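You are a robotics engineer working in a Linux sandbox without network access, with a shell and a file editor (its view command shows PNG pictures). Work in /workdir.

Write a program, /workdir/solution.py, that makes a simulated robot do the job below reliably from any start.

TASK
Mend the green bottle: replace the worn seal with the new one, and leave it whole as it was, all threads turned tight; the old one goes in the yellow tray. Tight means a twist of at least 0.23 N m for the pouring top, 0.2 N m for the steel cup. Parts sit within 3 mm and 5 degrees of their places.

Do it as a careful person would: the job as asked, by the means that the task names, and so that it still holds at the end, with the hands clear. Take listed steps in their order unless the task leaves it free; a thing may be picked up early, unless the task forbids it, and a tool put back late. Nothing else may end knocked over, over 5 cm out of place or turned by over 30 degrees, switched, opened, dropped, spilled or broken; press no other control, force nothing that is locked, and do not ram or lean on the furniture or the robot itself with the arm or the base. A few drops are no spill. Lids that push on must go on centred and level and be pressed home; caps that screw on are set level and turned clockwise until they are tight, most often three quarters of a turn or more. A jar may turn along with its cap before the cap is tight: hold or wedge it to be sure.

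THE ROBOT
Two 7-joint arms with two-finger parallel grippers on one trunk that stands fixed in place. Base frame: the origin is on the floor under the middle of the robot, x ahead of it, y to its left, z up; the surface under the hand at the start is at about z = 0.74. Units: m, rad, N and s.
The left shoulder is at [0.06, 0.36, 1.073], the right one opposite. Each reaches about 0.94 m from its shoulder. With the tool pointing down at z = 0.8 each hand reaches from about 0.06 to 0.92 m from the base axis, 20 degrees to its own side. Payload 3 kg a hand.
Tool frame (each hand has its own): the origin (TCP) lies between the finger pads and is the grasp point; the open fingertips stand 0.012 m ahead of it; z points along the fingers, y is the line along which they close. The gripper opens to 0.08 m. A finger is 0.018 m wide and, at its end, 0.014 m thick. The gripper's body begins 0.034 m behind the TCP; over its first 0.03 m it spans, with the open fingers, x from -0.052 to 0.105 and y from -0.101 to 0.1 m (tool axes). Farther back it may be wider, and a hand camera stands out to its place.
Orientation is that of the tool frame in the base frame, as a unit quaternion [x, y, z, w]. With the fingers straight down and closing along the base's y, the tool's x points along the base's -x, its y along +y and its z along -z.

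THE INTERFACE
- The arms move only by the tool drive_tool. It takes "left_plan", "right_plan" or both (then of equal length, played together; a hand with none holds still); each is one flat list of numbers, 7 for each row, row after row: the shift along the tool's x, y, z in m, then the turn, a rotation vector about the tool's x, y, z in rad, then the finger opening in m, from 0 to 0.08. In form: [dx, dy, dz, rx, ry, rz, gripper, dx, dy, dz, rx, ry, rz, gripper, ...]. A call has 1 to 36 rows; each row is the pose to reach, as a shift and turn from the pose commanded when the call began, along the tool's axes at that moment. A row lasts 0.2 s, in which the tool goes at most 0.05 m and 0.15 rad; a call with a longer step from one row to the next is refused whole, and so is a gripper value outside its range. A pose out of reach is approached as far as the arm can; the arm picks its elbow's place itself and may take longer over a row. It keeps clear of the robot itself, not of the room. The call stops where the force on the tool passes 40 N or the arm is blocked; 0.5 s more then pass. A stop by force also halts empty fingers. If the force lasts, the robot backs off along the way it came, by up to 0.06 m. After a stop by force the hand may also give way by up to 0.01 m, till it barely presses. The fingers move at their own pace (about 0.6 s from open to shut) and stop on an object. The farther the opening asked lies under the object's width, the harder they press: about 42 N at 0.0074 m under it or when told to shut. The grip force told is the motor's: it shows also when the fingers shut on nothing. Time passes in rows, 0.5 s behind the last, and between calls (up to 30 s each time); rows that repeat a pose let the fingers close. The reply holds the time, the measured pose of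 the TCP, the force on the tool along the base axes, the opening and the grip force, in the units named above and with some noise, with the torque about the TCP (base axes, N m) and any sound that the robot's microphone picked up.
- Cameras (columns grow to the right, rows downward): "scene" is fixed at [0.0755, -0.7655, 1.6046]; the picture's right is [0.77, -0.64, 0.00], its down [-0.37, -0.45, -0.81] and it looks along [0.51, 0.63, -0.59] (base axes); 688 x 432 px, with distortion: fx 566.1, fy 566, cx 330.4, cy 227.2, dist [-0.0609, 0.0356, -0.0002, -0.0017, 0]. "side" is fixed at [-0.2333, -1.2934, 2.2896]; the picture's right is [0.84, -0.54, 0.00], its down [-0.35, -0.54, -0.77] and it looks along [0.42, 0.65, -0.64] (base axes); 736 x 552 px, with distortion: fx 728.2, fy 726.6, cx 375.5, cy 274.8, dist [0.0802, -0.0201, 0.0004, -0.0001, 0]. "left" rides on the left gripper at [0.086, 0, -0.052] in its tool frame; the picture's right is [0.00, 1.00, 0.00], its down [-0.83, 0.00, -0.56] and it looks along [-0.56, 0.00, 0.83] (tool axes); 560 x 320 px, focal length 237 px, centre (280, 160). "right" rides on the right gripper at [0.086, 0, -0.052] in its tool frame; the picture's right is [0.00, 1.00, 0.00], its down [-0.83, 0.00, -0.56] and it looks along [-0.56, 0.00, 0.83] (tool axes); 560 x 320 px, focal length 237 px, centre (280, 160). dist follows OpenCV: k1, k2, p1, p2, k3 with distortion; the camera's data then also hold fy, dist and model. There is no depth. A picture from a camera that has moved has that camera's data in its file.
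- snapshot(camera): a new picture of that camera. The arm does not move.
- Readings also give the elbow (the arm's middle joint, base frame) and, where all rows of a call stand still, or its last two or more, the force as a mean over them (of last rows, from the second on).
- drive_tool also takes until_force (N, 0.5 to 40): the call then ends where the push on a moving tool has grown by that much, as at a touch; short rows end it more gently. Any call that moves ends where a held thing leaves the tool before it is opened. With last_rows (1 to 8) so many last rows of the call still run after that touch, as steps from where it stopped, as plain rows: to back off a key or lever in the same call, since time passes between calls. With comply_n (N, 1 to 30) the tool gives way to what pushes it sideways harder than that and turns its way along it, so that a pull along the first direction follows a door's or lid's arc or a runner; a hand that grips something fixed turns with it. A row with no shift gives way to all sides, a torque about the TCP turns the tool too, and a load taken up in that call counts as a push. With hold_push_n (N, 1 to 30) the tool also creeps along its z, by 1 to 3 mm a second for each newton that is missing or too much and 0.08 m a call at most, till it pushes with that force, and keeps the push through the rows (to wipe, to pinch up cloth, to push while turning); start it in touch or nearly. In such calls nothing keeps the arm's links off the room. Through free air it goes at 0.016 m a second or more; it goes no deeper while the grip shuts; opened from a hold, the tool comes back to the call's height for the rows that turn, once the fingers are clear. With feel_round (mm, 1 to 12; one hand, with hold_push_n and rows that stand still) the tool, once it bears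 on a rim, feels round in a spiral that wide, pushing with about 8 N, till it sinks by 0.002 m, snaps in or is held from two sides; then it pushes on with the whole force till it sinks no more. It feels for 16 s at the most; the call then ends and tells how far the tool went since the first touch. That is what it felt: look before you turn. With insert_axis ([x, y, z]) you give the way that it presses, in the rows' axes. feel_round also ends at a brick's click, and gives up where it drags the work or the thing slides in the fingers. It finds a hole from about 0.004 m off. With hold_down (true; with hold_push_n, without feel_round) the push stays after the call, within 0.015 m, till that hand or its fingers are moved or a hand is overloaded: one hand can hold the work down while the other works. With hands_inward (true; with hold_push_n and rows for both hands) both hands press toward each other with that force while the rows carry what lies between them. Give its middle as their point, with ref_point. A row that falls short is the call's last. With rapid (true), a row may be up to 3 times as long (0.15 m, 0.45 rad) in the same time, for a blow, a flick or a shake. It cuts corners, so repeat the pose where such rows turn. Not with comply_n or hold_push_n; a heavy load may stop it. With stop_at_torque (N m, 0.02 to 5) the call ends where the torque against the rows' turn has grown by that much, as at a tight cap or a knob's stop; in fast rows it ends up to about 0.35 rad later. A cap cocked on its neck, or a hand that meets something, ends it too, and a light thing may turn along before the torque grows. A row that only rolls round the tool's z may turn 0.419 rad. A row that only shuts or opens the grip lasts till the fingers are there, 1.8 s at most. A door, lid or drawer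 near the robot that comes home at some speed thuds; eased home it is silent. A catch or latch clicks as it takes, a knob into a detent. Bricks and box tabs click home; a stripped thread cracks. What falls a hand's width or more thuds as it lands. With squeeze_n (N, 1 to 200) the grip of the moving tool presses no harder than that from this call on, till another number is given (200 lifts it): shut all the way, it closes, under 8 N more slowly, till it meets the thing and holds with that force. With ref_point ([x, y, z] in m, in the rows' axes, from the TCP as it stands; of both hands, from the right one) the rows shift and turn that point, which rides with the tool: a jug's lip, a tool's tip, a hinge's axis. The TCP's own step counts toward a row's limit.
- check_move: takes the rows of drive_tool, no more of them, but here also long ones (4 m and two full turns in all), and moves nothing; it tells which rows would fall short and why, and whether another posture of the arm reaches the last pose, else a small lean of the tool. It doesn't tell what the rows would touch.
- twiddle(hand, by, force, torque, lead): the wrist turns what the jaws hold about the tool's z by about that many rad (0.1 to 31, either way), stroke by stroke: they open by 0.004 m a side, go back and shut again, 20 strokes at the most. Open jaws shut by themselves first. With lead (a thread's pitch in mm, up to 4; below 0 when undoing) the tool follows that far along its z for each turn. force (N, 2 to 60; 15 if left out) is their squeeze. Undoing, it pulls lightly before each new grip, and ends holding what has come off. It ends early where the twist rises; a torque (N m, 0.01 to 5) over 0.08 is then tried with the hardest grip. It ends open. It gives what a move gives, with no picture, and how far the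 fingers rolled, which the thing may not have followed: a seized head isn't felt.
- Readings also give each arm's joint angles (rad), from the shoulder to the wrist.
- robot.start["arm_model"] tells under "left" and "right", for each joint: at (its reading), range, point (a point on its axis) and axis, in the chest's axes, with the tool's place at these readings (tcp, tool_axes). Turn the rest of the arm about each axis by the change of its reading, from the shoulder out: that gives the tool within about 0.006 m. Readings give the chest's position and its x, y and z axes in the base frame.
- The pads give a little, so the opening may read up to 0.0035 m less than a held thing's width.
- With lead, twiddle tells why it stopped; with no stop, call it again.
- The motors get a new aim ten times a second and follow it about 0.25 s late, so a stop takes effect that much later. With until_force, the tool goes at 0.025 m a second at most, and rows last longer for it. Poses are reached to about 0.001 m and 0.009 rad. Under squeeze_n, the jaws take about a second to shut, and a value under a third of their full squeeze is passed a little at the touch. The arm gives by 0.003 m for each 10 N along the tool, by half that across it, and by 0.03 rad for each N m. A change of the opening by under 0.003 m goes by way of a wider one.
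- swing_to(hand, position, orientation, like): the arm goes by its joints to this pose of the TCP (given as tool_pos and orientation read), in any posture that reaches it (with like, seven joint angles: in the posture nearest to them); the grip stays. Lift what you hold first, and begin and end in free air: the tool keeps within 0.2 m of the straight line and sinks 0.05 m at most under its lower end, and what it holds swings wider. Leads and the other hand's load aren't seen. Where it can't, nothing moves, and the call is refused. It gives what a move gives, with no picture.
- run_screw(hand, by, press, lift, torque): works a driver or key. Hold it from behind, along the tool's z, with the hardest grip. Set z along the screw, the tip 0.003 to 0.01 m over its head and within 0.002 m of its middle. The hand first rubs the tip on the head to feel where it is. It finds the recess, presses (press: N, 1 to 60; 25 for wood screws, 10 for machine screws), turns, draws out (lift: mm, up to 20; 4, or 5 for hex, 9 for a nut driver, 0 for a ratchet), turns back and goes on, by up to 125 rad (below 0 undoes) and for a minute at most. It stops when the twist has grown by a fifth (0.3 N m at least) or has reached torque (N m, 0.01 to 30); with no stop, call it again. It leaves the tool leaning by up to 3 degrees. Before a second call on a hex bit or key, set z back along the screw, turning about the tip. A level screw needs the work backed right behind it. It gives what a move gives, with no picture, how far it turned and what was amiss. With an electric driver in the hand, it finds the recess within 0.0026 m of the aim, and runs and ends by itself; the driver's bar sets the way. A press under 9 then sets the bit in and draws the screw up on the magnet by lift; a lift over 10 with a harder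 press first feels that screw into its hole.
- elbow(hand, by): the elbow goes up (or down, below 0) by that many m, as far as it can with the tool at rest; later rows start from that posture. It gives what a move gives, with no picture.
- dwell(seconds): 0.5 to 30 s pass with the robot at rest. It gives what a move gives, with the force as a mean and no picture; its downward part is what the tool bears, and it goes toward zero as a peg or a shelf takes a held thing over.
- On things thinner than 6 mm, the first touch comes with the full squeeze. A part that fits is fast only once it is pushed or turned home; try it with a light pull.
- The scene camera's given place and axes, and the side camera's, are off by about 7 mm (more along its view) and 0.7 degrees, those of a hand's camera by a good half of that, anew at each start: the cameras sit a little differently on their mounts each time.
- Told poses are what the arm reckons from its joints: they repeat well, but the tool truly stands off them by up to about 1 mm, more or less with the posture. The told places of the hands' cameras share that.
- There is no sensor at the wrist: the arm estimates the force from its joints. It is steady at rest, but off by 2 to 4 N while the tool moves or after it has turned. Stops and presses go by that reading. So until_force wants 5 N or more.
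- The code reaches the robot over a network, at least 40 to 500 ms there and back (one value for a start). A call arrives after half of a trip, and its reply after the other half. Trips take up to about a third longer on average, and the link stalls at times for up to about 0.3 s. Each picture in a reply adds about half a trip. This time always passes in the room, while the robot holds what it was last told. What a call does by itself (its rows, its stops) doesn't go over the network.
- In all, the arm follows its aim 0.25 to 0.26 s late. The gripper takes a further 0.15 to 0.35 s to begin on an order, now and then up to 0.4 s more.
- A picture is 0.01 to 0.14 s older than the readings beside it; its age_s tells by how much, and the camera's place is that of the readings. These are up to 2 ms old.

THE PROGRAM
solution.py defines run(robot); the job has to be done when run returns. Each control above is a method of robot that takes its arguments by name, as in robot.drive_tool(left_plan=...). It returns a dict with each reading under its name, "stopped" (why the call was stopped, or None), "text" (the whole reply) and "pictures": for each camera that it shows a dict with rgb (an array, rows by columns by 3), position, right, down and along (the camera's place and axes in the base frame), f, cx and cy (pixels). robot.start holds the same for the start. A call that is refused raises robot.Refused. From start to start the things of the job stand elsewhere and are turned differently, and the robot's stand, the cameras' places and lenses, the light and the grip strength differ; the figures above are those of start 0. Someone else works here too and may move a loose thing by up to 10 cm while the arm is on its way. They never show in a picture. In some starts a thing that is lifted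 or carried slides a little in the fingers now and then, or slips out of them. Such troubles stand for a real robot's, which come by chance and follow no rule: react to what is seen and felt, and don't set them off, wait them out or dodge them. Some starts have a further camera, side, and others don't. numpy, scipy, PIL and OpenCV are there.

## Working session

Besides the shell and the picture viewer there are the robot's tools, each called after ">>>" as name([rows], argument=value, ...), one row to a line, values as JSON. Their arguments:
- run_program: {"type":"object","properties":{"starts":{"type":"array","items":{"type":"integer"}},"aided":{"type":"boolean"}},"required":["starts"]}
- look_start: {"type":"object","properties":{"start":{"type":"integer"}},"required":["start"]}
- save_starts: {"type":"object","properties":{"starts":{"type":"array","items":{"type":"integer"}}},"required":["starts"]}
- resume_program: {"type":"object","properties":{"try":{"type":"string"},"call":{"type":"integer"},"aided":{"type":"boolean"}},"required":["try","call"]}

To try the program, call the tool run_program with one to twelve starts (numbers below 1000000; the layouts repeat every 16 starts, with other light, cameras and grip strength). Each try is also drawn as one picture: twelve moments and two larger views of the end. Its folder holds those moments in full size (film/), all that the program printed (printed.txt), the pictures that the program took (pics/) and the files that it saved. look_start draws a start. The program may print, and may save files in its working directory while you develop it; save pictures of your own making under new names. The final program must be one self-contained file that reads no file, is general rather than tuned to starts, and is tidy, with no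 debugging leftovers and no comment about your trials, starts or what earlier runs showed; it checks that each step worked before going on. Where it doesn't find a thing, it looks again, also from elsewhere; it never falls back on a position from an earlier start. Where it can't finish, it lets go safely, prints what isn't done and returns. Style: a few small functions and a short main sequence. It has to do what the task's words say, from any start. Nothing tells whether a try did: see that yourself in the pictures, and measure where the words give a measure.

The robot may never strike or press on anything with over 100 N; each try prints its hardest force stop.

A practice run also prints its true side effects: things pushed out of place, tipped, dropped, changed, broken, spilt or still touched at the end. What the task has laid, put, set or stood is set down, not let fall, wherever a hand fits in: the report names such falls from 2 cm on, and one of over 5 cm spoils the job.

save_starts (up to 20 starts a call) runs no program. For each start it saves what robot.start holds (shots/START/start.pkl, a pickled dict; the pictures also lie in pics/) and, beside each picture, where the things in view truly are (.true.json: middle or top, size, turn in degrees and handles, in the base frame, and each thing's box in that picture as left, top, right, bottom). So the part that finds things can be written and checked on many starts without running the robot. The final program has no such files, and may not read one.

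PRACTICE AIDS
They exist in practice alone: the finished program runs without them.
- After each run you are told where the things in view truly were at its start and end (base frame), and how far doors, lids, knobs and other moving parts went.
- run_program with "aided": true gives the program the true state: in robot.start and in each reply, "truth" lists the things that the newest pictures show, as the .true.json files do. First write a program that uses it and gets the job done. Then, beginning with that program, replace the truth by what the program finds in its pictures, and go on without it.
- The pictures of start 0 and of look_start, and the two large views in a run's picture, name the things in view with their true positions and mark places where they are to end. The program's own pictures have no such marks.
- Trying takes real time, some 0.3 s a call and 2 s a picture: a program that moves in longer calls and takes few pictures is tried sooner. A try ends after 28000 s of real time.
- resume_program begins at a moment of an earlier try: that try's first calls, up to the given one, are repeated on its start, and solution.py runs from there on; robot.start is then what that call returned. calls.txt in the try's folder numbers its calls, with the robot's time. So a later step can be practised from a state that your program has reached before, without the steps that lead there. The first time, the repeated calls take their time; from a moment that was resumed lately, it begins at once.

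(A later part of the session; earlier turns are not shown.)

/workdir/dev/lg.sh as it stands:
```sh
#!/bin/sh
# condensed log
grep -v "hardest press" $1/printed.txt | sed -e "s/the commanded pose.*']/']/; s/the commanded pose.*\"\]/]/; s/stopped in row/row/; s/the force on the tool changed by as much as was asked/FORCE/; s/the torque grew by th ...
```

View /workdir/runs/014_start11/film.png

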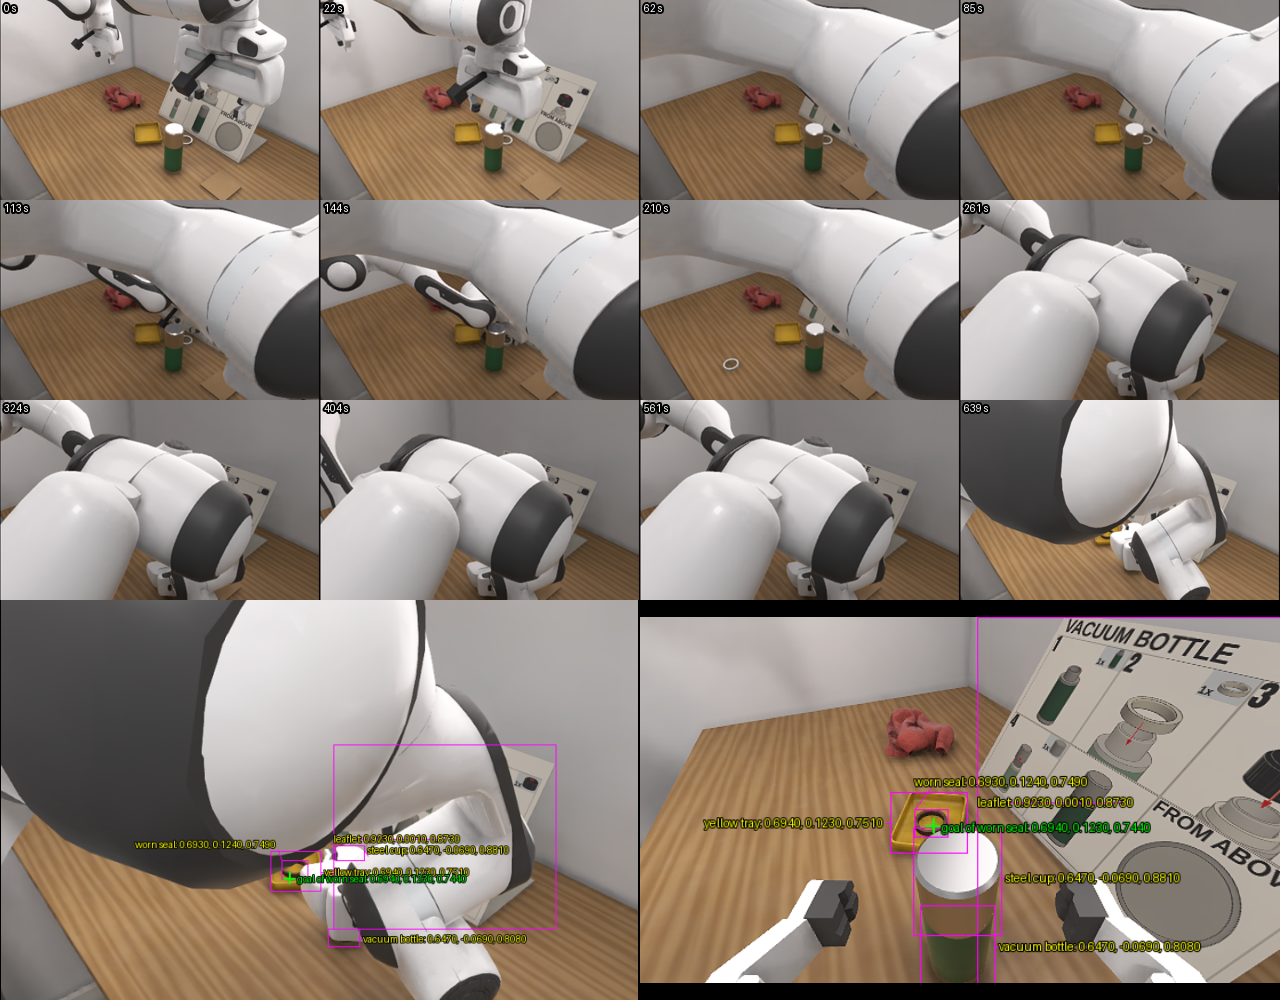

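```bash
cd /workdir && grep -n "hardest" runs/014_start11/printed.txt | head -12 | cut -c1-420; echo; sed -n 1,60p runs/014_start11/calls.txt | cut -c1-200; cat dev/kin.py; ls runs/014_start11/film
```

```text
11:  51.4       >> left ['the left forearm leant on something, up to 37 N', 'hardest press of base, trunk or arm so far: 37 N'] F [ 0.3 -0.4 -0.9] p [ 0.7847 -0.0047  0.769 ]
13:  52.6       >> left ['the left forearm leant on something, up to 38 N', 'hardest press of base, trunk or arm so far: 38 N'] F [ 0.7 -0.5 -0.9] p [ 0.7837 -0.0045  0.7688]
14:  55.1       >> left ['the left forearm leant on something, up to 36 N', 'hardest press of base, trunk or arm so far: 38 N'] F [ 0.2 -0.2 -1.6] p [ 0.7835 -0.0053  0.9455]
15:  55.9       >> right ['hardest press of base, trunk or arm so far: 38 N'] F [0.2 1.8 0.7] p [ 0.4195 -0.4999  1.0796]
16:  56.6       >> right ['hardest press of base, trunk or arm so far: 38 N'] F [0.3 1.9 0.8] p [ 0.4195 -0.4999  1.0796]
17:  57.8       >> right ['hardest press of base, trunk or arm so far: 38 N'] F [ 0.7 -0.1  0.6] p [ 0.4201 -0.4998  1.0805]
18:  61.9       >> left ['hardest press of base, trunk or arm so far: 38 N'] F [ 0.3 -1.2  0.5] p [0.4212 0.5006 1.0824]
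21:  63.2       >> left ['hardest press of base, trunk or arm so far: 38 N'] F [ 0.4 -1.2  0.3] p [0.4211 0.5005 1.0822]
22:  67.7       >> left ['hardest press of base, trunk or arm so far: 38 N'] F [1.3 0.  0.4] p [ 0.7652 -0.0026  0.8229]
23:  68.8       >> left ['hardest press of base, trunk or arm so far: 38 N'] F [ 1.  -0.1  0.4] p [ 0.7652 -0.0024  0.823 ]
25:  70.1       >> left ['hardest press of base, trunk or arm so far: 38 N'] F [ 0.6  0.2 -0.4] p [ 0.7736 -0.0026  0.7841]
26:  71.1       >> left ['hardest press of base, trunk or arm so far: 38 N'] F [0.5 0.  0.2] p [ 0.7736 -0.0025  0.7842]

1 2.3 s drive_tool
2 3.1 s drive_tool
3 5.2 s drive_tool
4 6.3 s dwell
5 6.4 s snapshot
6 8.0 s drive_tool
7 9.0 s dwell
8 9.1 s snapshot
9 10.9 s drive_tool
10 11.9 s dwell
11 12.0 s snapshot
12 14.9 s drive_tool
13 17.1 s drive_tool
14 19.5 s drive_tool
15 20.5 s dwell
16 20.6 s snapshot
17 22.3 s drive_tool
18 23.4 s dwell
19 23.4 s snapshot
20 25.4 s drive_tool
21 26.4 s dwell
22 26.5 s snapshot
23 29.3 s drive_tool
24 37.5 s drive_tool
25 38.6 s drive_tool
26 40.1 s drive_tool
27 44.6 s drive_tool
28 45.7 s dwell
29 45.7 s snapshot
30 47.0 s drive_tool
31 48.1 s dwell
32 48.2 s snapshot
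33 51.4 s drive_tool
34 52.6 s drive_tool
35 55.1 s drive_tool
36 55.9 s drive_tool
37 56.6 s drive_tool
38 57.8 s drive_tool
39 61.9 s drive_tool
40 63.2 s drive_tool
41 67.7 s drive_tool
42 68.8 s dwell
43 68.8 s snapshot
44 70.1 s drive_tool
45 71.1 s dwell
46 71.2 s snapshot
47 74.4 s drive_tool
48 75.6 s drive_tool
49 78.1 s drive_tool
50 78.9 s drive_tool
51 79.6 s drive_tool
52 80.8 s drive_tool
53 84.9 s drive_tool
54 86.3 s drive_tool
55 90.7 s drive_tool
56 91.7 s dwell
57 91.8 s snapshot
58 93.0 s drive_tool
59 94.0 s dwell
60 94.1 s snapshot
class Arm:
    def __init__(s,start,h):
        m=start['arm_model'][h]
        s.at=np.array(m['at']); s.rng=np.array(m['range']); s.pt=np.array(m['point']); s.ax=np.array(m['axis'])
        s.ax/=np.linalg.norm(s.ax,axis=1)[:,None]
        s.tcp=np.array(m['tcp']); s.R=Rot.from_matrix(np.array(m['tool_axes']).T).as_matrix()
        s.o=np.array(start['chest position'])
    def fk(s,q):
        R=np.eye(3); t=s.o.copy(); P=[];A=[]
        for i in range(7):
            P.append(R@s.pt[i]+t); A.append(R@s.ax[i])
            Ri=cv2.Rodrigues(s.ax[i]*(q[i]-s.at[i]))[0]
            t=t+R@(s.pt[i]-Ri@s.pt[i]); R=R@Ri
        return R@s.tcp+t, R@s.R, np.array(P), np.array(A)
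    def ik(s,p,R,q,it=100,margin=0.05):
        q=np.array(q,float); R=R.as_matrix()
        for _ in range(it):
            pp,RR,P,A=s.fk(q)
            e=np.r_[p-pp,0.3*cv2.Rodrigues(R@RR.T)[0].ravel()]
            if np.linalg.norm(e)<2e-4: break
            J=np.r_[np.cross(A,pp-P).T,0.3*A.T]
            dq=J.T@np.linalg.solve(J@J.T+1e-4*np.eye(6),e)
            dq*=min(1,0.3/np.abs(dq).max())
            q=np.clip(q+dq,s.rng[:,0]+margin,s.rng[:,1]-margin)
        return q,np.linalg.norm(e)
00_0s.png
01_22s.png
02_62s.png
03_85s.png
04_113s.png
05_144s.png
06_210s.png
07_261s.png
08_324s.png
09_404s.png
10_561s.png
11_639s.png
```

```bash
cd /workdir && for s in 2 4; do echo ==== $s; dev/lg.sh runs/014_start$s | grep -v "measure\|see_load\|find_tray" | awk '!(/screw False wound/ && /Tz/ && ($5<640) && ($5>-60))'; done
```

```text
==== 2
 0.0 STEP survey [] cpu 1
 31.3 spot bottle [0.72 0.105] score 0.69 err [3. 5. 0.5] tilt 0.0/0
 31.3 spot new seal [0.845 0.015] score 0.56 err [4. 4. 0.] tilt 0.0/0
 31.3 STEP lay_aside ['new seal'] cpu 8
 39.9 best_grip left new seal [0.845 0.015] cost inf lean,yaw None
 39.9 best_grip right new seal [0.845 0.015] cost 3.25 lean,yaw [-38.0, 211.0]
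 57.4 grip right new seal True w 0.0511 f 23.1
 58.5 ++ in hand new seal [-11.6 0.5 13.4] tilt 0 at [ 0.8205 -0.0022 0.7897]
 58.5 best_grip right new seal [0.44 0.27] cost 0.27 lean,yaw [-38.0, 139.0]
 68.0 lower new seal off [ 0.3 -0.4 -1.8] F [ 0.8 -0.5 2.7] true [0.441 0.27 0.74 ] tilt 0 to bottle [-276. 170.]
 71.6 STEP lay_aside ['steel cup'] cpu 10
 73.2 choose_azimuth 73 (bearing 35)
 94.9 grip right bottle True w 0.0598 f 23.2
 94.9 slide_bottle [0.7155 0.1011]
 153.4 ** moved steel cup [0.716, 0.1, 0.887] -> [0.716, 0.101, 0.927] tilt 0
 153.4 best_grip left steel cup [0.44 0.38] cost 0.18 lean,yaw [-0.0, -47.0]
 156.8 ++ in hand steel cup [-0.3 0.2 33.5] tilt 1 at [0.4406 0.3799 0.803 ]
 161.8 >> left ["row 7 (left hand): FORCE; ] F [ 0.4 0.4 -0.5] p [0.4396 0.3798 0.7741]
 161.8 lower steel cup off [-0.2 0.2 0.7] F [ 0.4 0.4 -0.5] true [0.44 0.379 0.7405] tilt 1 to bottle [-275. 279.]
 165.6 STEP lay_aside ['pouring top'] cpu 11
 221.4 ** moved pouring top [0.715, 0.101, 0.886] -> [0.715, 0.1, 0.926] tilt 0
 221.4 best_grip left pouring top [0.55 0.28] cost 0.31 lean,yaw [-0.0, -74.0]
 224.2 ++ in hand pouring top [-0.8 -0.4 19.8] tilt 1 at [0.5492 0.2807 0.7898]
 229.3 >> left ["row 8 (left hand): FORCE; ] F [-1.1 0.1 0.3] p [0.5499 0.2802 0.7597]
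 229.3 lower pouring top off [ 0. -0.5 0.2] F [-1.1 0.1 0.3] true [0.55 0.279 0.74 ] tilt 0 to bottle [-165. 179.]
 232.9 STEP discard ['worn seal'] cpu 13
 248.1 ** moved worn seal [0.715, 0.1, 0.861] -> [0.715, 0.1, 0.902] tilt 0
 248.1 best_grip left worn seal [0.8057 0.2471] cost 0.80 lean,yaw [0.0, -29.0]
 251.6 ++ in hand worn seal [-0.2 -0.3 13. ] tilt 0 at [0.806 0.2474 0.959 ]
 252.7 best_grip left worn seal [0.81 0.2474] cost 0.86 lean,yaw [0.0, -29.0]
 260.2 >> left ["row 8 (left hand): FORCE; ] F [-0.5 -0.6 2.4] p [0.8108 0.2479 0.7573]
 260.2 lower worn seal off [0.7 0.3 0.7] F [-0.5 -0.6 2.4] true [0.811 0.248 0.744] tilt 0 to bottle [ 96. 148.]
 263.9 STEP put_on ['new seal'] cpu 14
 270.4 best_grip left new seal [0.4402 0.2693] cost 0.70 lean,yaw [0.0, -48.0]
 283.2 grip left new seal True w 0.0511 f 23.3
 284.4 ++ in hand new seal [-0.2 0.1 13.6] tilt 0 at [0.4408 0.2701 0.7936]
 294.5 >> left ["row 17 (left hand): FORCE; ] F [-1. 1.6 1.5] p [0.7163 0.1 0.8692]
 294.5 lower new seal off [0.5 0.4 0.7] F [-1. 1.6 1.5] true [0.716 0.099 0.855] tilt 0 to bottle [ 1. -1.]
 299.6 STEP put_on ['pouring top'] cpu 15
 303.0 best_grip left pouring top [0.5533 0.2809] cost 0.27 lean,yaw [0.0, -89.0]
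 315.5 grip left pouring top True w 0.0509 f 22.9
 316.7 ++ in hand pouring top [ 0.1 0.1 18.6] tilt 0 at [0.554 0.2799 0.7986]
 324.9 >> left ["row 9 (left hand): FORCE; ] F [0.9 0.6 0.8] p [0.7158 0.0985 0.8896]
 324.9 lower pouring top off [-0.4 -0.1 0.1] F [0.9 0.6 0.8] true [0.715 0.099 0.871] tilt 0 to bottle [0. 0.]
 361.8 screw False wound 661 Tz 0.27 0.33 F [ 1.4 -1. -2.8] true z 0.8660 yaw -29.0 tilt 0 bottle z 0.7405 yaw -154.0
 369.1 >> left ['row 11 (left hand): TORQUE; '] F [-0.4 -0.5 -0.4] p [0.7162 0.0992 0.8846]
 369.1 screw True wound 729 Tz 0.12 0.48 F [-0.4 -0.5 -0.4] true z 0.8650 yaw -94.0 tilt 1 bottle z 0.7405 yaw -157.0
 374.2 screw False wound 746 Tz 0.38 0.01 F [-1.2 -0.4 -1.2] true z 0.8650 yaw -105.0 tilt 0 bottle z 0.7405 yaw -162.0
 377.5 test_twist 0.18 at 22
 381.7 >> left ['row 3 (left hand): TORQUE; '] F [-1.6 -0.6 0. ] p [0.7154 0.0984 0.8846]
 381.7 screw True wound 751 Tz -0.22 0.47 F [-1.6 -0.6 0. ] true z 0.8650 yaw -106.0 tilt 0 bottle z 0.7405 yaw -164.0
 387.9 screw False wound 767 Tz 0.47 -0.18 F [-1.3 0.7 -1.1] true z 0.8650 yaw -111.0 tilt 0 bottle z 0.7405 yaw -167.0
 391.2 test_twist 0.28 at 25
 395.4 >> left ['row 2 (left hand): TORQUE; '] F [ 1.2 -0.6 -0.6] p [0.7155 0.099 0.8847]
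 395.4 screw True wound 769 Tz -0.46 0.79 F [ 1.2 -0.6 -0.6] true z 0.8650 yaw -109.0 tilt 1 bottle z 0.7405 yaw -165.0
 400.9 screw False wound 785 Tz 0.65 -0.19 F [ 0.9 -0.7 -0.5] true z 0.8650 yaw -114.0 tilt 0 bottle z 0.7405 yaw -169.0
 404.2 test_twist 0.39 at 28
 408.2 screw False wound 802 Tz 0.80 -0.41 F [ 3.3 -1.6 0.6] true z 0.8650 yaw -120.0 tilt 1 bottle z 0.7405 yaw -174.0
 411.8 test_twist 0.53 at 28
The pouring top bears a twist of 0.39 N m.
 416.5 STEP put_on ['steel cup'] cpu 18
 420.0 best_grip left steel cup [0.4393 0.3803] cost 0.10 lean,yaw [0.0, -47.0]
 432.8 grip left steel cup True w 0.0593 f 22.1
 434.0 ++ in hand steel cup [-0.2 -0.3 33. ] tilt 0 at [0.44 0.3793 0.8135]
 445.1 lower steel cup off [ 0.3 -0.6 0.6] F [-2.8 0.2 4.8] true [0.716 0.095 0.8615] tilt 1 to bottle [1. 0.]
 483.2 screw False wound 661 Tz 0.23 0.12 F [ 2.9 -1.9 0.1] true z 0.8555 yaw -46.0 tilt 0 bottle z 0.7405 yaw -172.0
 491.3 >> left ['row 8 (left hand): TORQUE; '] F [ 1.5 -0.2 -1.5] p [0.7153 0.0958 0.8897]
 491.3 screw True wound 711 Tz -0.10 0.48 F [ 1.5 -0.2 -1.5] true z 0.8555 yaw -96.0 tilt 0 bottle z 0.7405 yaw -172.0
 496.2 screw False wound 728 Tz 0.48 -0.01 F [ 1.3 0.3 -0.2] true z 0.8555 yaw -107.0 tilt 0 bottle z 0.7405 yaw -173.0
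 499.8 test_twist 0.03 at 22
 503.9 >> left ['row 2 (left hand): TORQUE; '] F [-1.6 1.7 -0.3] p [0.7151 0.0964 0.8897]
 503.9 screw True wound 730 Tz -0.13 0.44 F [-1.6 1.7 -0.3] true z 0.8555 yaw -104.0 tilt 0 bottle z 0.7405 yaw -173.0
 509.7 screw False wound 746 Tz 0.50 -0.24 F [ 2.9 0.8 -0.4] true z 0.8555 yaw -109.0 tilt 0 bottle z 0.7405 yaw -174.0
 513.3 test_twist 0.28 at 25
 517.3 screw False wound 763 Tz 0.48 0.01 F [0. 0.7 0.1] true z 0.8555 yaw -109.0 tilt 1 bottle z 0.7405 yaw -175.0
 520.6 test_twist 0.27 at 25
 524.5 >> left ['row 2 (left hand): TORQUE; '] F [-1.3 -0.3 1.6] p [0.7149 0.0969 0.8895]
 524.5 screw True wound 765 Tz -0.30 0.52 F [-1.3 -0.3 1.6] true z 0.8555 yaw -105.0 tilt 0 bottle z 0.7405 yaw -174.0
 530.6 screw False wound 782 Tz 0.35 0.12 F [ 0.8 -0.9 1.8] true z 0.8555 yaw -109.0 tilt 0 bottle z 0.7405 yaw -175.0
 533.9 test_twist 0.23 at 28
 537.8 >> left ['row 2 (left hand): TORQUE; '] F [-2.2 -0.8 0.9] p [0.7151 0.0972 0.8895]
 537.8 screw True wound 784 Tz -0.17 0.64 F [-2.2 -0.8 0.9] true z 0.8555 yaw -103.0 tilt 1 bottle z 0.7405 yaw -175.0
 543.4 screw False wound 800 Tz 0.64 0.04 F [ 2.3 -0.3 1.9] true z 0.8555 yaw -110.0 tilt 0 bottle z 0.7405 yaw -176.0
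 546.6 test_twist 0.22 at 31
 550.5 >> left ['row 2 (left hand): TORQUE; '] F [-1.2 0. -0.5] p [0.7154 0.0973 0.8898]
 550.5 screw True wound 802 Tz -0.19 0.35 F [-1.2 0. -0.5] true z 0.8555 yaw -105.0 tilt 0 bottle z 0.7405 yaw -176.0
 556.6 screw False wound 818 Tz 0.52 -0.06 F [ 3.5 0.8 -0.2] true z 0.8555 yaw -111.0 tilt 0 bottle z 0.7405 yaw -177.0
 560.4 test_twist 0.39 at 34
 564.4 screw False wound 835 Tz 0.47 0.03 F [3.6 1.4 0.5] true z 0.8555 yaw -111.0 tilt 0 bottle z 0.7405 yaw -177.0
 568.5 test_twist 0.29 at 34
The steel cup bears a twist of 0.29 N m.
The bottle is mended.
 573.2 STEP stand_clear [] cpu 20
 578.9 ** moved steel cup [0.716, 0.096, 0.881] -> [0.715, 0.101, 0.881] tilt 1
 578.9 ++ in hand bottle [-59.9 1.4 -0.1] tilt 1 at [0.715 0.1038 0.8003]
 578.9 slide_bottle [0.7155 0.1011]
==== 4
 0.0 STEP survey [] cpu 1
 29.2 spot bottle [ 0.565 -0.08 ] score 0.68 err [0. 4. 0.5] tilt 0.0/0
 29.2 spot new seal [ 0.685 -0.125] score 0.65 err [ 1. -1. 0.] tilt 0.0/0
 29.2 STEP lay_aside ['new seal'] cpu 9
 38.2 best_grip left new seal [ 0.685 -0.125] cost 2.59 lean,yaw [-30.0, 62.0]
 38.2 best_grip right new seal [ 0.685 -0.125] cost 0.65 lean,yaw [0.0, 116.0]
 53.2 grip right new seal True w 0.0517 f 21.4
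 54.4 ++ in hand new seal [ 0.1 -0.2 12.7] tilt 0 at [ 0.6838 -0.124 0.7937]
 54.4 best_grip right new seal [0.44 0.12] cost 0.11 lean,yaw [-0.0, 102.0]
 63.7 >> right ["row 8 (right hand): FORCE; ] F [ 0.4 -0.8 0.4] p [0.4393 0.12 0.7531]
 63.7 lower new seal off [-0.7 -0.4 0.3] F [ 0.4 -0.8 0.4] true [0.439 0.12 0.74 ] tilt 1 to bottle [-126. 204.]
 67.3 STEP lay_aside ['steel cup'] cpu 11
 69.1 choose_azimuth 67 (bearing 29)
 87.7 grip right bottle True w 0.0595 f 22.1
 87.7 slide_bottle [ 0.5666 -0.0832]
 144.4 ** moved steel cup [0.566, -0.083, 0.887] -> [0.566, -0.084, 0.927] tilt 0
 144.4 best_grip left steel cup [0.55 0.12] cost 0.24 lean,yaw [0.0, -61.0]
 147.1 ++ in hand steel cup [-0.8 0.1 34.2] tilt 0 at [0.5506 0.1206 0.8047]
 152.7 >> left ["row 8 (left hand): FORCE; ] F [ 1.4 2.5 -0.7] p [0.5498 0.1196 0.7738]
 152.7 lower steel cup off [-0.2 -0.1 0.2] F [ 1.4 2.5 -0.7] true [0.55 0.119 0.7405] tilt 0 to bottle [-16. 203.]
 156.3 STEP lay_aside ['pouring top'] cpu 13
 211.2 ** moved pouring top [0.566, -0.084, 0.886] -> [0.566, -0.084, 0.927] tilt 0
 211.2 best_grip left pouring top [0.43 0.23] cost 0.15 lean,yaw [-1.0, -69.0]
 214.5 ++ in hand pouring top [-1.2 -0.4 19.3] tilt 0 at [0.429 0.2301 0.7873]
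 219.7 >> left ["row 8 (left hand): FORCE; ] F [-4.3 2.5 0.5] p [0.4306 0.2297 0.7592]
 219.7 lower pouring top off [ 0.6 -0.5 -0.2] F [-4.3 2.5 0.5] true [0.431 0.229 0.74 ] tilt 0 to bottle [-135. 313.]
 223.3 STEP discard ['worn seal'] cpu 14
 239.0 ** moved worn seal [0.566, -0.084, 0.861] -> [0.566, -0.083, 0.901] tilt 0
 239.0 best_grip left worn seal [ 0.6975 -0.018 ] cost 0.85 lean,yaw [0.0, -126.0]
 241.4 ++ in hand worn seal [-1.2 0.1 13.8] tilt 1 at [ 0.6977 -0.0179 0.9588]
 242.4 best_grip left worn seal [ 0.698 -0.0121] cost 0.78 lean,yaw [0.0, -50.0]
 251.8 lower worn seal off [ 0.1 -0.7 0.3] F [-3.6 1.1 4.8] true [ 0.698 -0.014 0.744] tilt 0 to bottle [133. 70.]
 256.1 STEP put_on ['new seal'] cpu 15
 262.4 best_grip left new seal [0.4392 0.1201] cost 0.41 lean,yaw [0.0, -37.0]
 276.2 grip left new seal True w 0.0515 f 22.0
 277.4 ++ in hand new seal [-1.1 0.3 13.5] tilt 0 at [0.439 0.1205 0.7935]
 288.2 >> left ["row 17 (left hand): FORCE; ] F [-0.4 0.9 1.9] p [ 0.5664 -0.0824 0.8684]
 288.2 lower new seal off [0.7 0.1 0. ] F [-0.4 0.9 1.9] true [ 0.566 -0.084 0.855] tilt 0 to bottle [1. 0.]
 293.7 STEP put_on ['pouring top'] cpu 17
 296.9 best_grip left pouring top [0.4282 0.2284] cost 0.13 lean,yaw [0.0, -70.0]
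 309.7 grip left pouring top True w 0.0504 f 21.7
 310.9 ++ in hand pouring top [-0.5 0.4 18.9] tilt 0 at [0.4274 0.2283 0.7989]
 319.5 >> left ["row 9 (left hand): FORCE; ] F [1.1 0.5 2.5] p [ 0.5659 -0.0835 0.8903]
 319.5 lower pouring top off [-0.3 0. -0.2] F [1.1 0.5 2.5] true [ 0.565 -0.084 0.871] tilt 0 to bottle [0. 0.]
 356.1 screw False wound 660 Tz 0.13 -0.27 F [-2.5 0.7 -0.8] true z 0.8660 yaw 34.0 tilt 0 bottle z 0.7405 yaw -73.0
 363.7 >> left ['row 10 (left hand): TORQUE; '] F [-2.7 -2.6 0.8] p [ 0.5658 -0.0833 0.8841]
 363.7 screw True wound 727 Tz -0.14 -0.04 F [-2.7 -2.6 0.8] true z 0.8650 yaw -33.0 tilt 0 bottle z 0.7405 yaw -75.0
 369.2 screw False wound 744 Tz 0.46 -0.45 F [-3.1 -0.7 0.5] true z 0.8660 yaw -44.0 tilt 2 bottle z 0.7405 yaw -81.0
 372.5 test_twist 0.24 at 22
 376.6 >> left ['row 2 (left hand): TORQUE; '] F [1.8 0.3 1.2] p [ 0.5653 -0.0839 0.8846]
 376.6 screw True wound 746 Tz -0.44 0.02 F [1.8 0.3 1.2] true z 0.8650 yaw -43.0 tilt 1 bottle z 0.7405 yaw -80.0
 382.7 screw False wound 762 Tz 0.38 -0.69 F [-0.1 0.2 0.9] true z 0.8660 yaw -45.0 tilt 3 bottle z 0.7415 yaw -82.0
 386.0 test_twist 0.39 at 25
 390.0 screw False wound 778 Tz 0.47 -0.58 F [-5. 2.1 0.7] true z 0.8660 yaw -45.0 tilt 3 bottle z 0.7415 yaw -82.0
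 393.3 test_twist 0.47 at 25
The pouring top bears a twist of 0.39 N m.
 397.9 STEP put_on ['steel cup'] cpu 19
 401.3 best_grip left steel cup [0.55 0.1197] cost 0.12 lean,yaw [0.0, -76.0]
 413.8 grip left steel cup True w 0.0593 f 22.1
 414.9 ++ in hand steel cup [-1.6 0. 34.8] tilt 0 at [0.5495 0.1204 0.8143]
 426.6 ++ in hand steel cup [-1.2 -0.6 34.2] tilt 2 at [ 0.5662 -0.0794 0.8967]
 426.6 >> left ["row 23 (left hand): FORCE; ] F [ 1.2 -1.3 2.7] p [ 0.5662 -0.0794 0.8967]
 426.6 lower steel cup off [-0.4 -0.5 1.1] F [ 1.2 -1.3 2.7] true [ 0.566 -0.081 0.8625] tilt 2 to bottle [1. 2.]
 464.9 screw False wound 661 Tz 0.13 -0.17 F [-0.3 -2. 1.3] true z 0.8565 yaw 48.0 tilt 2 bottle z 0.7405 yaw -81.0
 472.1 >> left ['row 7 (left hand): TORQUE; '] F [-2.7 -1.1 -2.3] p [ 0.567 -0.079 0.8914]
 472.1 screw True wound 705 Tz -0.04 0.08 F [-2.7 -1.1 -2.3] true z 0.8565 yaw 4.0 tilt 2 bottle z 0.7415 yaw -81.0
 477.6 screw False wound 721 Tz 0.83 -0.74 F [ 0. 2.4 -3.2] true z 0.8565 yaw -11.0 tilt 2 bottle z 0.7405 yaw -82.0
 480.9 test_twist 0.22 at 22
 485.0 >> left ['row 3 (left hand): TORQUE; '] F [-2.4 -0.9 0.1] p [ 0.566 -0.0785 0.8919]
 485.0 screw True wound 730 Tz -0.18 -0.20 F [-2.4 -0.9 0.1] true z 0.8555 yaw -10.0 tilt 1 bottle z 0.7405 yaw -82.0
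 490.5 screw False wound 747 Tz 0.77 -0.78 F [ 1.4 -1.1 -1.8] true z 0.8555 yaw -12.0 tilt 1 bottle z 0.7405 yaw -83.0
 494.1 test_twist 0.33 at 25
 498.1 screw False wound 763 Tz 0.63 -0.79 F [ 2.5 -0.9 -1.6] true z 0.8555 yaw -12.0 tilt 1 bottle z 0.7405 yaw -83.0
 501.4 test_twist 0.48 at 25
The steel cup bears a twist of 0.33 N m.
The bottle is mended.
 505.9 STEP stand_clear [] cpu 20
 510.5 slide_bottle [ 0.5666 -0.0832]
```

```bash
cd /workdir && for s in 5 15; do echo ==== $s; dev/lg.sh runs/014_start$s | grep -v "see_load\|FORCE" | awk '!(/screw False wound/ && /Tz/ && ($5<640) && ($5>-60))'; done
```

```text
==== 5
 0.0 STEP survey [] cpu 1
 35.1 spot bottle [ 0.65 -0.045] score 0.67 err [ 2. -2. 0.5] tilt 0.0/0
 35.1 spot new seal [ 0.715 -0.315] score 0.70 err [ 0. -4. 0.] tilt 0.0/0
 35.1 find_tray [0.6723 0.164 ] true [0.671, 0.165, 0.744]
 35.1 STEP lay_aside ['new seal'] cpu 6
 42.5 best_grip left new seal [ 0.715 -0.315] cost inf lean,yaw None
 42.5 best_grip right new seal [ 0.715 -0.315] cost 0.52 lean,yaw [0.0, 54.0]
 48.7 measure new seal [ 0.7144 -0.3107 0.7389] like 0.89 err [-0.6 0.3 -1.1] tilt 1.2/0
 51.8 measure new seal [ 0.7143 -0.3111 0.7396] like 0.90 err [-0.7 -0.1 -0.4] tilt 1.1/0
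 57.4 grip right new seal True w 0.0515 f 27.6
 58.8 ++ in hand new seal [ 0.4 -0. 14.2] tilt 0 at [ 0.7142 -0.3107 0.7942]
 58.8 best_grip right new seal [0.44 0.12] cost 0.13 lean,yaw [0.0, 102.0]
 69.4 lower new seal off [ 0.9 0. -0.4] F [-1.2 -2.9 4.4] true [0.441 0.121 0.74 ] tilt 0 to bottle [-207. 164.]
 74.1 measure new seal [0.4405 0.1205 0.739 ] like 0.92 err [-0.5 -0.5 -1. ] tilt 1.1/0
 74.1 STEP lay_aside ['steel cup'] cpu 8
 76.2 choose_azimuth 66 (bearing 28)
 89.3 measure bottle [ 0.6481 -0.0424 0.74 ] like 0.77 err [0.1 0.6 0.5] tilt 0.0/0
 93.1 measure bottle [ 0.6493 -0.0433 0.74 ] like 0.62 err [ 1.3 -0.3 0.5] tilt 0.0/0
 97.5 grip right bottle True w 0.0594 f 27.0
 97.5 slide_bottle [ 0.6493 -0.0433]
 104.3 measure steel cup [ 0.6497 -0.0431 0.856 ] like 0.37 err [-0.3 -0.1 0.5] tilt 0.0/0
 162.2 ** moved steel cup [0.65, -0.043, 0.887] -> [0.651, -0.043, 0.928] tilt 0
 162.2 best_grip left steel cup [0.43 0.23] cost 0.14 lean,yaw [-0.0, -69.0]
 165.6 ++ in hand steel cup [-0.6 0.5 34.2] tilt 0 at [0.4284 0.2284 0.8027]
 171.6 lower steel cup off [-0.5 -0.3 -0.1] F [ 1. 0.3 -0.9] true [0.43 0.23 0.7405] tilt 0 to bottle [-219. 275.]
 175.8 measure steel cup [0.4294 0.23 0.7404] like 0.97 err [-0.6 -0. 0.9] tilt 0.3/0
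 175.8 STEP lay_aside ['pouring top'] cpu 10
 182.1 measure pouring top [ 0.6489 -0.0445 0.8651] like 0.88 err [-0.1 -0.5 0.1] tilt 0.0/0
 237.6 ** moved pouring top [0.649, -0.045, 0.886] -> [0.649, -0.044, 0.926] tilt 0
 237.6 best_grip left pouring top [0.54 0.24] cost 0.47 lean,yaw [-0.0, -34.0]
 240.9 ++ in hand pouring top [-0.9 -0.3 20.4] tilt 0 at [0.5395 0.2397 0.7894]
 247.0 lower pouring top off [ 0.1 0.1 -0.1] F [-1.8 0.5 1.9] true [0.54 0.24 0.74] tilt 0 to bottle [-109. 285.]
 251.2 measure pouring top [0.5409 0.2395 0.7394] like 0.83 err [ 0.9 -0.5 -0.6] tilt 1.2/0
 251.2 STEP discard ['worn seal'] cpu 11
 258.4 measure neck [ 0.6485 -0.0449 0.855 ] like 1.00 err [-0.5 0.1 -0.5] tilt 0.0/0
 269.4 ** moved worn seal [0.649, -0.045, 0.86] -> [0.649, -0.044, 0.9] tilt 0
 269.4 best_grip left worn seal [0.6723 0.164 ] cost 0.94 lean,yaw [0.0, -8.0]
 274.0 ++ in hand worn seal [-0.3 0.3 13.9] tilt 0 at [0.6726 0.1638 0.9599]
 275.3 find_tray [0.6706 0.1639] true [0.671, 0.165, 0.744]
 275.3 best_grip left worn seal [0.6706 0.1639] cost 0.96 lean,yaw [0.0, -8.0]
 284.2 lower worn seal off [ 0. -0.1 0.6] F [-0.7 2.4 1.8] true [0.672 0.164 0.744] tilt 0 to bottle [ 23. 209.]
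 288.9 measure worn seal [0.6722 0.1634 0.7433] like 0.90 err [ 1.2 -0.6 -0.7] tilt 1.4/0
 288.9 STEP put_on ['new seal'] cpu 13
 296.9 measure neck [ 0.6486 -0.0454 0.855 ] like 1.00 err [-0.4 -0.4 -0.5] tilt 0.0/0
 296.9 best_grip left new seal [0.4405 0.1205] cost 0.56 lean,yaw [0.0, -127.0]
 303.1 measure new seal [0.4403 0.12 0.7396] like 0.94 err [-0.7 -1. -0.4] tilt 1.9/0
 306.1 measure new seal [0.4409 0.1209 0.7406] like 0.95 err [-0.1 -0.1 0.6] tilt 1.2/0
 311.6 grip left new seal True w 0.0512 f 27.2
 313.0 ++ in hand new seal [-1.1 0.4 13.9] tilt 0 at [0.4413 0.1211 0.7939]
 324.1 lower new seal off [0.4 0.2 0.5] F [ 0. -0.3 0.9] true [ 0.649 -0.046 0.855] tilt 0 to bottle [ 1. -1.]
 329.8 measure neck [ 0.6482 -0.046 0.855 ] like 1.00 err [ 0.2 -1. -0.5] tilt 0.0/0
 329.8 STEP put_on ['pouring top'] cpu 14
 334.1 measure neck [ 0.6479 -0.0461 0.855 ] like 1.00 err [-0.1 -1.1 -0.5] tilt 0.0/0
 334.1 best_grip left pouring top [0.5409 0.2395] cost 0.49 lean,yaw [0.0, -34.0]
 341.2 measure pouring top [0.5406 0.2395 0.7397] like 0.82 err [ 0.6 -0.5 -0.3] tilt 1.2/0
 344.3 measure pouring top [0.5405 0.2398 0.7396] like 0.86 err [ 0.5 -0.2 -0.4] tilt 0.6/0
 350.1 grip left pouring top True w 0.0507 f 27.2
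 351.5 ++ in hand pouring top [ 0.7 0.8 18.6] tilt 0 at [0.5402 0.2388 0.7996]
 360.8 lower pouring top off [ 0.8 0.1 -0. ] F [-0.4 2.4 4.6] true [ 0.649 -0.045 0.871] tilt 0 to bottle [1. 0.]
 401.8 screw False wound 662 Tz 0.08 0.06 F [-4.6 1. 2.4] true z 0.8660 yaw 49.0 tilt 1 bottle z 0.7405 yaw -59.0
 411.3 >> left ['row 11 (left hand): TORQUE; '] F [-0.2 1. 0.8] p [ 0.6484 -0.047 0.884 ]
 411.3 screw True wound 726 Tz -0.13 0.15 F [-0.2 1. 0.8] true z 0.8650 yaw -15.0 tilt 1 bottle z 0.7405 yaw -59.0
 417.2 screw False wound 742 Tz 0.64 -0.73 F [2.6 1.3 0.7] true z 0.8650 yaw -20.0 tilt 0 bottle z 0.7405 yaw -61.0
 421.5 test_twist 0.53 at 22
 425.8 screw False wound 758 Tz 0.72 -0.85 F [1.8 2. 3.1] true z 0.8660 yaw -22.0 tilt 2 bottle z 0.7405 yaw -62.0
 430.1 test_twist 0.60 at 22
The pouring top bears a twist of 0.53 N m.
 435.5 measure pouring top [ 0.6487 -0.0476 0.8653] like 0.97 err [-0.3 -0.6 0.3] tilt 0.0/1
 435.5 STEP put_on ['steel cup'] cpu 16
 439.9 measure pouring top [ 0.6487 -0.0477 0.8652] like 0.97 err [-0.3 -0.7 0.2] tilt 0.0/1
 439.9 best_grip left steel cup [0.4294 0.23 ] cost 0.12 lean,yaw [0.0, -69.0]
 446.6 measure steel cup [0.4295 0.2298 0.7404] like 0.97 err [-0.5 -0.2 0.9] tilt 0.3/0
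 449.6 measure steel cup [0.4293 0.2299 0.7401] like 0.98 err [-0.7 -0.1 0.6] tilt 0.4/0
 455.1 grip left steel cup True w 0.0596 f 27.3
 456.5 ++ in hand steel cup [-0.1 0.2 34. ] tilt 0 at [0.4297 0.2299 0.8135]
 468.8 lower steel cup off [0.4 0.5 0.7] F [1.1 0. 1.2] true [ 0.649 -0.046 0.8615] tilt 1 to bottle [0. 0.]
 510.6 screw False wound 661 Tz -0.08 -0.30 F [-6. 5.4 -0.5] true z 0.8565 yaw 41.0 tilt 1 bottle z 0.7405 yaw -61.0
 519.4 >> left ['row 8 (left hand): TORQUE; '] F [ 1.2 -0.4 -1.3] p [ 0.6501 -0.0492 0.8907]
 519.4 screw True wound 711 Tz -0.07 -0.19 F [ 1.2 -0.4 -1.3] true z 0.8555 yaw -8.0 tilt 1 bottle z 0.7405 yaw -60.0
 525.3 screw False wound 727 Tz 0.77 -0.88 F [ 2. -1. -2.6] true z 0.8555 yaw -20.0 tilt 0 bottle z 0.7405 yaw -62.0
 529.2 test_twist 0.64 at 22
 533.6 screw False wound 743 Tz 0.79 -0.86 F [ 5.9 0.3 -0.7] true z 0.8565 yaw -21.0 tilt 2 bottle z 0.7405 yaw -63.0
 538.4 test_twist 0.54 at 22
The steel cup bears a twist of 0.54 N m.
 543.4 measure steel cup [ 0.6498 -0.047 0.856 ] like 0.37 err [-0.2 -1. 0.5] tilt 0.0/1
The bottle is mended.
 543.4 STEP stand_clear [] cpu 18
 550.0 ++ in hand bottle [-59. 1.2 5.3] tilt 1 at [ 0.649 -0.0418 0.7997]
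 550.0 slide_bottle [ 0.6493 -0.0433]
==== 15
 0.0 STEP survey [] cpu 1
 30.9 spot bottle [ 0.75 -0.025] score 0.66 err [3. 0. 0.5] tilt 0.0/0
 30.9 spot new seal [ 0.765 -0.285] score 0.71 err [-2. 0. 0.] tilt 0.0/0
 30.9 find_tray [ 0.6021 -0.0444] true [0.6, -0.041, 0.744]
 30.9 STEP lay_aside ['new seal'] cpu 7
 38.8 best_grip left new seal [ 0.765 -0.285] cost inf lean,yaw None
 38.8 best_grip right new seal [ 0.765 -0.285] cost 0.20 lean,yaw [0.0, 56.0]
 44.9 measure new seal [ 0.7681 -0.2844 0.7404] like 0.95 err [1.1 0.6 0.4] tilt 1.3/0
 47.7 measure new seal [ 0.7675 -0.2848 0.7408] like 0.98 err [0.5 0.2 0.8] tilt 1.2/0
 52.7 grip right new seal True w 0.0513 f 22.4
 54.0 ++ in hand new seal [ 0.1 0.3 13.6] tilt 0 at [ 0.7673 -0.285 0.7936]
 54.0 best_grip right new seal [0.44 0.14] cost 0.13 lean,yaw [-0.0, 88.0]
 64.5 lower new seal off [0.2 0. 1.1] F [-0.2 0.9 -0.3] true [0.44 0.14 0.74] tilt 0 to bottle [-307. 165.]
 68.3 measure new seal [0.4406 0.1408 0.7408] like 0.93 err [0.6 0.8 0.8] tilt 1.6/0
 68.3 STEP lay_aside ['steel cup'] cpu 9
 70.1 choose_azimuth 64 (bearing 26)
 82.5 measure bottle [ 0.7479 -0.0231 0.74 ] like 0.78 err [0.9 1.9 0.5] tilt 0.0/0
 85.8 measure bottle [ 0.7497 -0.0245 0.74 ] like 0.64 err [2.7 0.5 0.5] tilt 0.0/0
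 89.8 grip right bottle True w 0.0594 f 39.3
 95.5 ** moved steel cup [0.749, -0.026, 0.881] -> [0.76, 0.054, 0.881] tilt 0
 95.5 ++ in hand bottle [-59.5 -0.6 5. ] tilt 0 at [0.7597 0.054 0.8002]
 95.5 slide_bottle [0.7597 0.0555]
 101.7 measure steel cup [0.7603 0.0546 0.8555] like 0.28 err [ 0.3 0.6 -0. ] tilt 0.0/0
 153.1 ** moved steel cup [0.76, 0.054, 0.887] -> [0.761, 0.054, 0.927] tilt 0
 153.1 best_grip left steel cup [0.46 0.25] cost 0.17 lean,yaw [-0.0, -65.0]
 156.4 ++ in hand steel cup [-0.7 -0.1 34.2] tilt 0 at [0.4589 0.2497 0.8037]
 161.8 lower steel cup off [ 0.3 -0.5 -0. ] F [ 0.2 -1.3 -1.6] true [0.46 0.249 0.7405] tilt 0 to bottle [-299. 195.]
 165.8 measure steel cup [0.4601 0.2496 0.7399] like 0.98 err [0.1 0.6 0.4] tilt 0.4/0
 165.8 STEP lay_aside ['pouring top'] cpu 13
 171.8 measure pouring top [0.7596 0.0548 0.8646] like 0.68 err [ 0.6 0.8 -0.4] tilt 0.0/0
 223.6 ** moved pouring top [0.76, 0.055, 0.886] -> [0.76, 0.054, 0.927] tilt 0
 223.6 best_grip left pouring top [0.55 0.18] cost 0.40 lean,yaw [-0.0, -85.0]
 226.6 ++ in hand pouring top [-0.8 0.4 19.4] tilt 1 at [0.5495 0.1807 0.7884]
 232.5 lower pouring top off [ 0.3 -0.3 -0.2] F [ 0.7 1.6 -0.4] true [0.55 0.18 0.74] tilt 0 to bottle [-209. 126.]
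 236.1 measure pouring top [0.5536 0.1805 0.7399] like 0.95 err [ 0.6 0.5 -0.1] tilt 0.5/0
 236.1 STEP discard ['worn seal'] cpu 15
 241.9 measure neck [0.7597 0.0548 0.855 ] like 1.00 err [ 0.7 0.8 -0.5] tilt 0.0/0
 252.2 ** moved worn seal [0.76, 0.054, 0.86] -> [0.759, 0.054, 0.9] tilt 0
 252.2 best_grip left worn seal [ 0.6021 -0.0444] cost inf lean,yaw None
 264.9 best_grip left worn seal [ 0.6021 -0.0444] cost 0.81 lean,yaw [0.0, -132.0]
 267.3 ++ in hand worn seal [-0.7 0.4 14.7] tilt 1 at [ 0.6022 -0.0442 0.9617]
 268.4 find_tray [ 0.6014 -0.0393] true [0.6, -0.041, 0.744]
 268.4 best_grip left worn seal [ 0.6014 -0.0393] cost 0.84 lean,yaw [0.0, -131.0]
 276.1 lower worn seal off [ 0.6 -0. -0. ] F [-2.1 1.5 3.5] true [ 0.602 -0.04 0.744] tilt 0 to bottle [-156. -94.]
 280.7 measure worn seal [ 0.6018 -0.0395 0.7438] like 0.90 err [-0.2 0.5 -0.2] tilt 0.3/0
 280.7 STEP put_on ['new seal'] cpu 16
 286.4 choose_azimuth 75 (bearing 31)
 296.9 measure bottle [0.7591 0.0552 0.74 ] like 0.77 err [1.1 1.2 0.5] tilt 0.0/0
 300.2 measure bottle [0.7607 0.0549 0.74 ] like 0.65 err [2.7 0.9 0.5] tilt 0.0/0
 304.5 grip right bottle True w 0.0591 f 39.1
 304.5 slide_bottle [0.7607 0.0549]
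 310.8 measure neck [0.7598 0.0533 0.855 ] like 1.00 err [-0.2 0.3 -0.5] tilt 0.0/0
 310.8 best_grip left new seal [0.4406 0.1408] cost 0.60 lean,yaw [0.0, 55.0]
 320.1 measure new seal [0.4399 0.1408 0.7393] like 0.94 err [-0.1 0.8 -0.7] tilt 2.4/0
 322.6 measure new seal [0.4395 0.1401 0.7404] like 0.97 err [-0.5 0.1 0.4] tilt 0.8/0
 327.3 grip left new seal True w 0.0513 f 22.0
 328.7 ++ in hand new seal [-0.9 0. 13.4] tilt 0 at [0.4396 0.1403 0.7944]
 342.4 lower new seal off [ 0.2 -0. -0.2] F [0.4 2.7 5. ] true [0.76 0.053 0.855] tilt 0 to bottle [0. 0.]
 348.4 measure neck [0.7604 0.0527 0.855 ] like 1.00 err [ 1.4 -0.3 -0.5] tilt 0.0/0
 348.4 STEP put_on ['pouring top'] cpu 18
 352.0 measure neck [0.7604 0.0524 0.855 ] like 1.00 err [ 0.4 -0.6 -0.5] tilt 0.0/0
 352.0 best_grip left pouring top [0.5536 0.1805] cost 0.42 lean,yaw [0.0, -85.0]
 357.4 measure pouring top [0.5537 0.1804 0.7397] like 0.95 err [ 0.7 0.4 -0.3] tilt 0.5/0
 359.9 measure pouring top [0.5534 0.1802 0.7395] like 0.99 err [ 0.4 0.2 -0.5] tilt 0.3/0
 365.1 grip left pouring top True w 0.0507 f 23.1
 366.3 ++ in hand pouring top [ 0.9 0.3 18.9] tilt 0 at [0.5538 0.18 0.7989]
 375.0 lower pouring top off [-0.2 -0.1 -0.4] F [-1.7 0.5 0.3] true [0.76 0.052 0.871] tilt 0 to bottle [0. 0.]
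 412.2 screw False wound 660 Tz 0.25 0.43 F [-2.8 -0.3 0.7] true z 0.8660 yaw 78.0 tilt 0 bottle z 0.7405 yaw -45.0
 420.2 >> left ['row 12 (left hand): TORQUE; '] F [ 0.2 0.7 -0.1] p [0.7608 0.0534 0.8845]
 420.2 screw True wound 733 Tz -0.28 0.67 F [ 0.2 0.7 -0.1] true z 0.8650 yaw 6.0 tilt 1 bottle z 0.7405 yaw -49.0
 425.7 screw False wound 749 Tz 0.38 0.12 F [-1.9 -1.1 0. ] true z 0.8650 yaw 0.0 tilt 1 bottle z 0.7405 yaw -50.0
 429.2 test_twist 0.34 at 22
 433.6 screw False wound 766 Tz 0.35 0.11 F [-0.6 0. -0.8] true z 0.8650 yaw 0.0 tilt 1 bottle z 0.7405 yaw -50.0
 437.1 test_twist 0.26 at 22
 441.1 >> left ['row 2 (left hand): TORQUE; '] F [-0.9 0.9 -0.3] p [0.7608 0.0527 0.8838]
 441.1 screw True wound 771 Tz -0.56 0.81 F [-0.9 0.9 -0.3] true z 0.8650 yaw 4.0 tilt 0 bottle z 0.7405 yaw -50.0
 447.3 screw False wound 788 Tz 0.36 0.03 F [ 0. -1.1 -3.4] true z 0.8650 yaw -3.0 tilt 0 bottle z 0.7405 yaw -52.0
 450.8 test_twist 0.41 at 25
 454.7 screw False wound 804 Tz 0.30 -0.05 F [ 0. 1.1 -1.4] true z 0.8650 yaw -3.0 tilt 0 bottle z 0.7405 yaw -52.0
 458.6 test_twist 0.42 at 25
The pouring top bears a twist of 0.41 N m.
 463.4 measure pouring top [0.7603 0.0537 0.8645] like 0.94 err [ 0.3 0.7 -0.5] tilt 0.0/0
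 463.4 STEP put_on ['steel cup'] cpu 20
 467.3 measure pouring top [0.7604 0.0537 0.8644] like 0.92 err [ 0.4 0.7 -0.6] tilt 0.0/0
 467.3 best_grip left steel cup [0.4601 0.2496] cost 0.10 lean,yaw [0.0, -65.0]
 473.4 measure steel cup [0.4603 0.2494 0.7394] like 0.98 err [ 0.3 0.4 -0.1] tilt 0.2/0
 476.0 measure steel cup [0.46 0.2496 0.7398] like 0.99 err [0. 0.6 0.3] tilt 0.3/0
 481.1 grip left steel cup True w 0.0597 f 21.9
 482.3 ++ in hand steel cup [ 0.5 0.1 34. ] tilt 0 at [0.4601 0.2495 0.8135]
 493.6 lower steel cup off [0.1 0. 0. ] F [-3.3 -0.4 3.2] true [0.761 0.053 0.8615] tilt 0 to bottle [1. 0.]
 531.8 screw False wound 661 Tz -0.23 0.57 F [ 3.9 1.1 -0.5] true z 0.8555 yaw 76.0 tilt 0 bottle z 0.7405 yaw -51.0
 540.1 >> left ['row 10 (left hand): TORQUE; '] F [ 0.6 -2.6 -1.5] p [0.7605 0.0535 0.8899]
 540.1 screw True wound 725 Tz -0.31 0.79 F [ 0.6 -2.6 -1.5] true z 0.8555 yaw 15.0 tilt 0 bottle z 0.7405 yaw -51.0
 546.3 screw False wound 741 Tz 0.65 -0.08 F [ 2.3 -0.9 2.3] true z 0.8555 yaw 12.0 tilt 0 bottle z 0.7405 yaw -53.0
 550.1 test_twist 0.74 at 22
 554.7 screw False wound 757 Tz 0.60 -0.10 F [ 2.4 -4.5 -2.3] true z 0.8555 yaw 12.0 tilt 0 bottle z 0.7405 yaw -53.0
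 558.2 test_twist 0.52 at 22
The steel cup bears a twist of 0.52 N m.
 562.9 measure steel cup [0.7611 0.0541 0.855 ] like 0.29 err [ 0.1 1.1 -0.5] tilt 0.0/0
The bottle is mended.
 562.9 STEP stand_clear [] cpu 22
 570.5 ** moved new seal [0.761, 0.053, 0.86] -> [0.749, -0.025, 0.86] tilt 0
 570.5 ** moved pouring top [0.761, 0.053, 0.88] -> [0.749, -0.025, 0.88] tilt 0
 570.5 ** moved steel cup [0.761, 0.053, 0.881] -> [0.749, -0.025, 0.881] tilt 0
 570.5 ++ in hand bottle [-58.1 -1.1 6.3] tilt 0 at [ 0.7496 -0.0266 0.7989]
 570.5 slide_bottle [ 0.7497 -0.0245]
 571.7 ** moved vacuum bottle [0.749, -0.025, 0.809] -> [0.743, -0.023, 0.808] tilt 0
 571.7 ** moved new seal [0.749, -0.025, 0.86] -> [0.743, -0.023, 0.86] tilt 0
 571.7 ** moved pouring top [0.749, -0.025, 0.88] -> [0.743, -0.023, 0.88] tilt 0
 571.7 ** moved steel cup [0.749, -0.025, 0.881] -> [0.743, -0.023, 0.881] tilt 0
```

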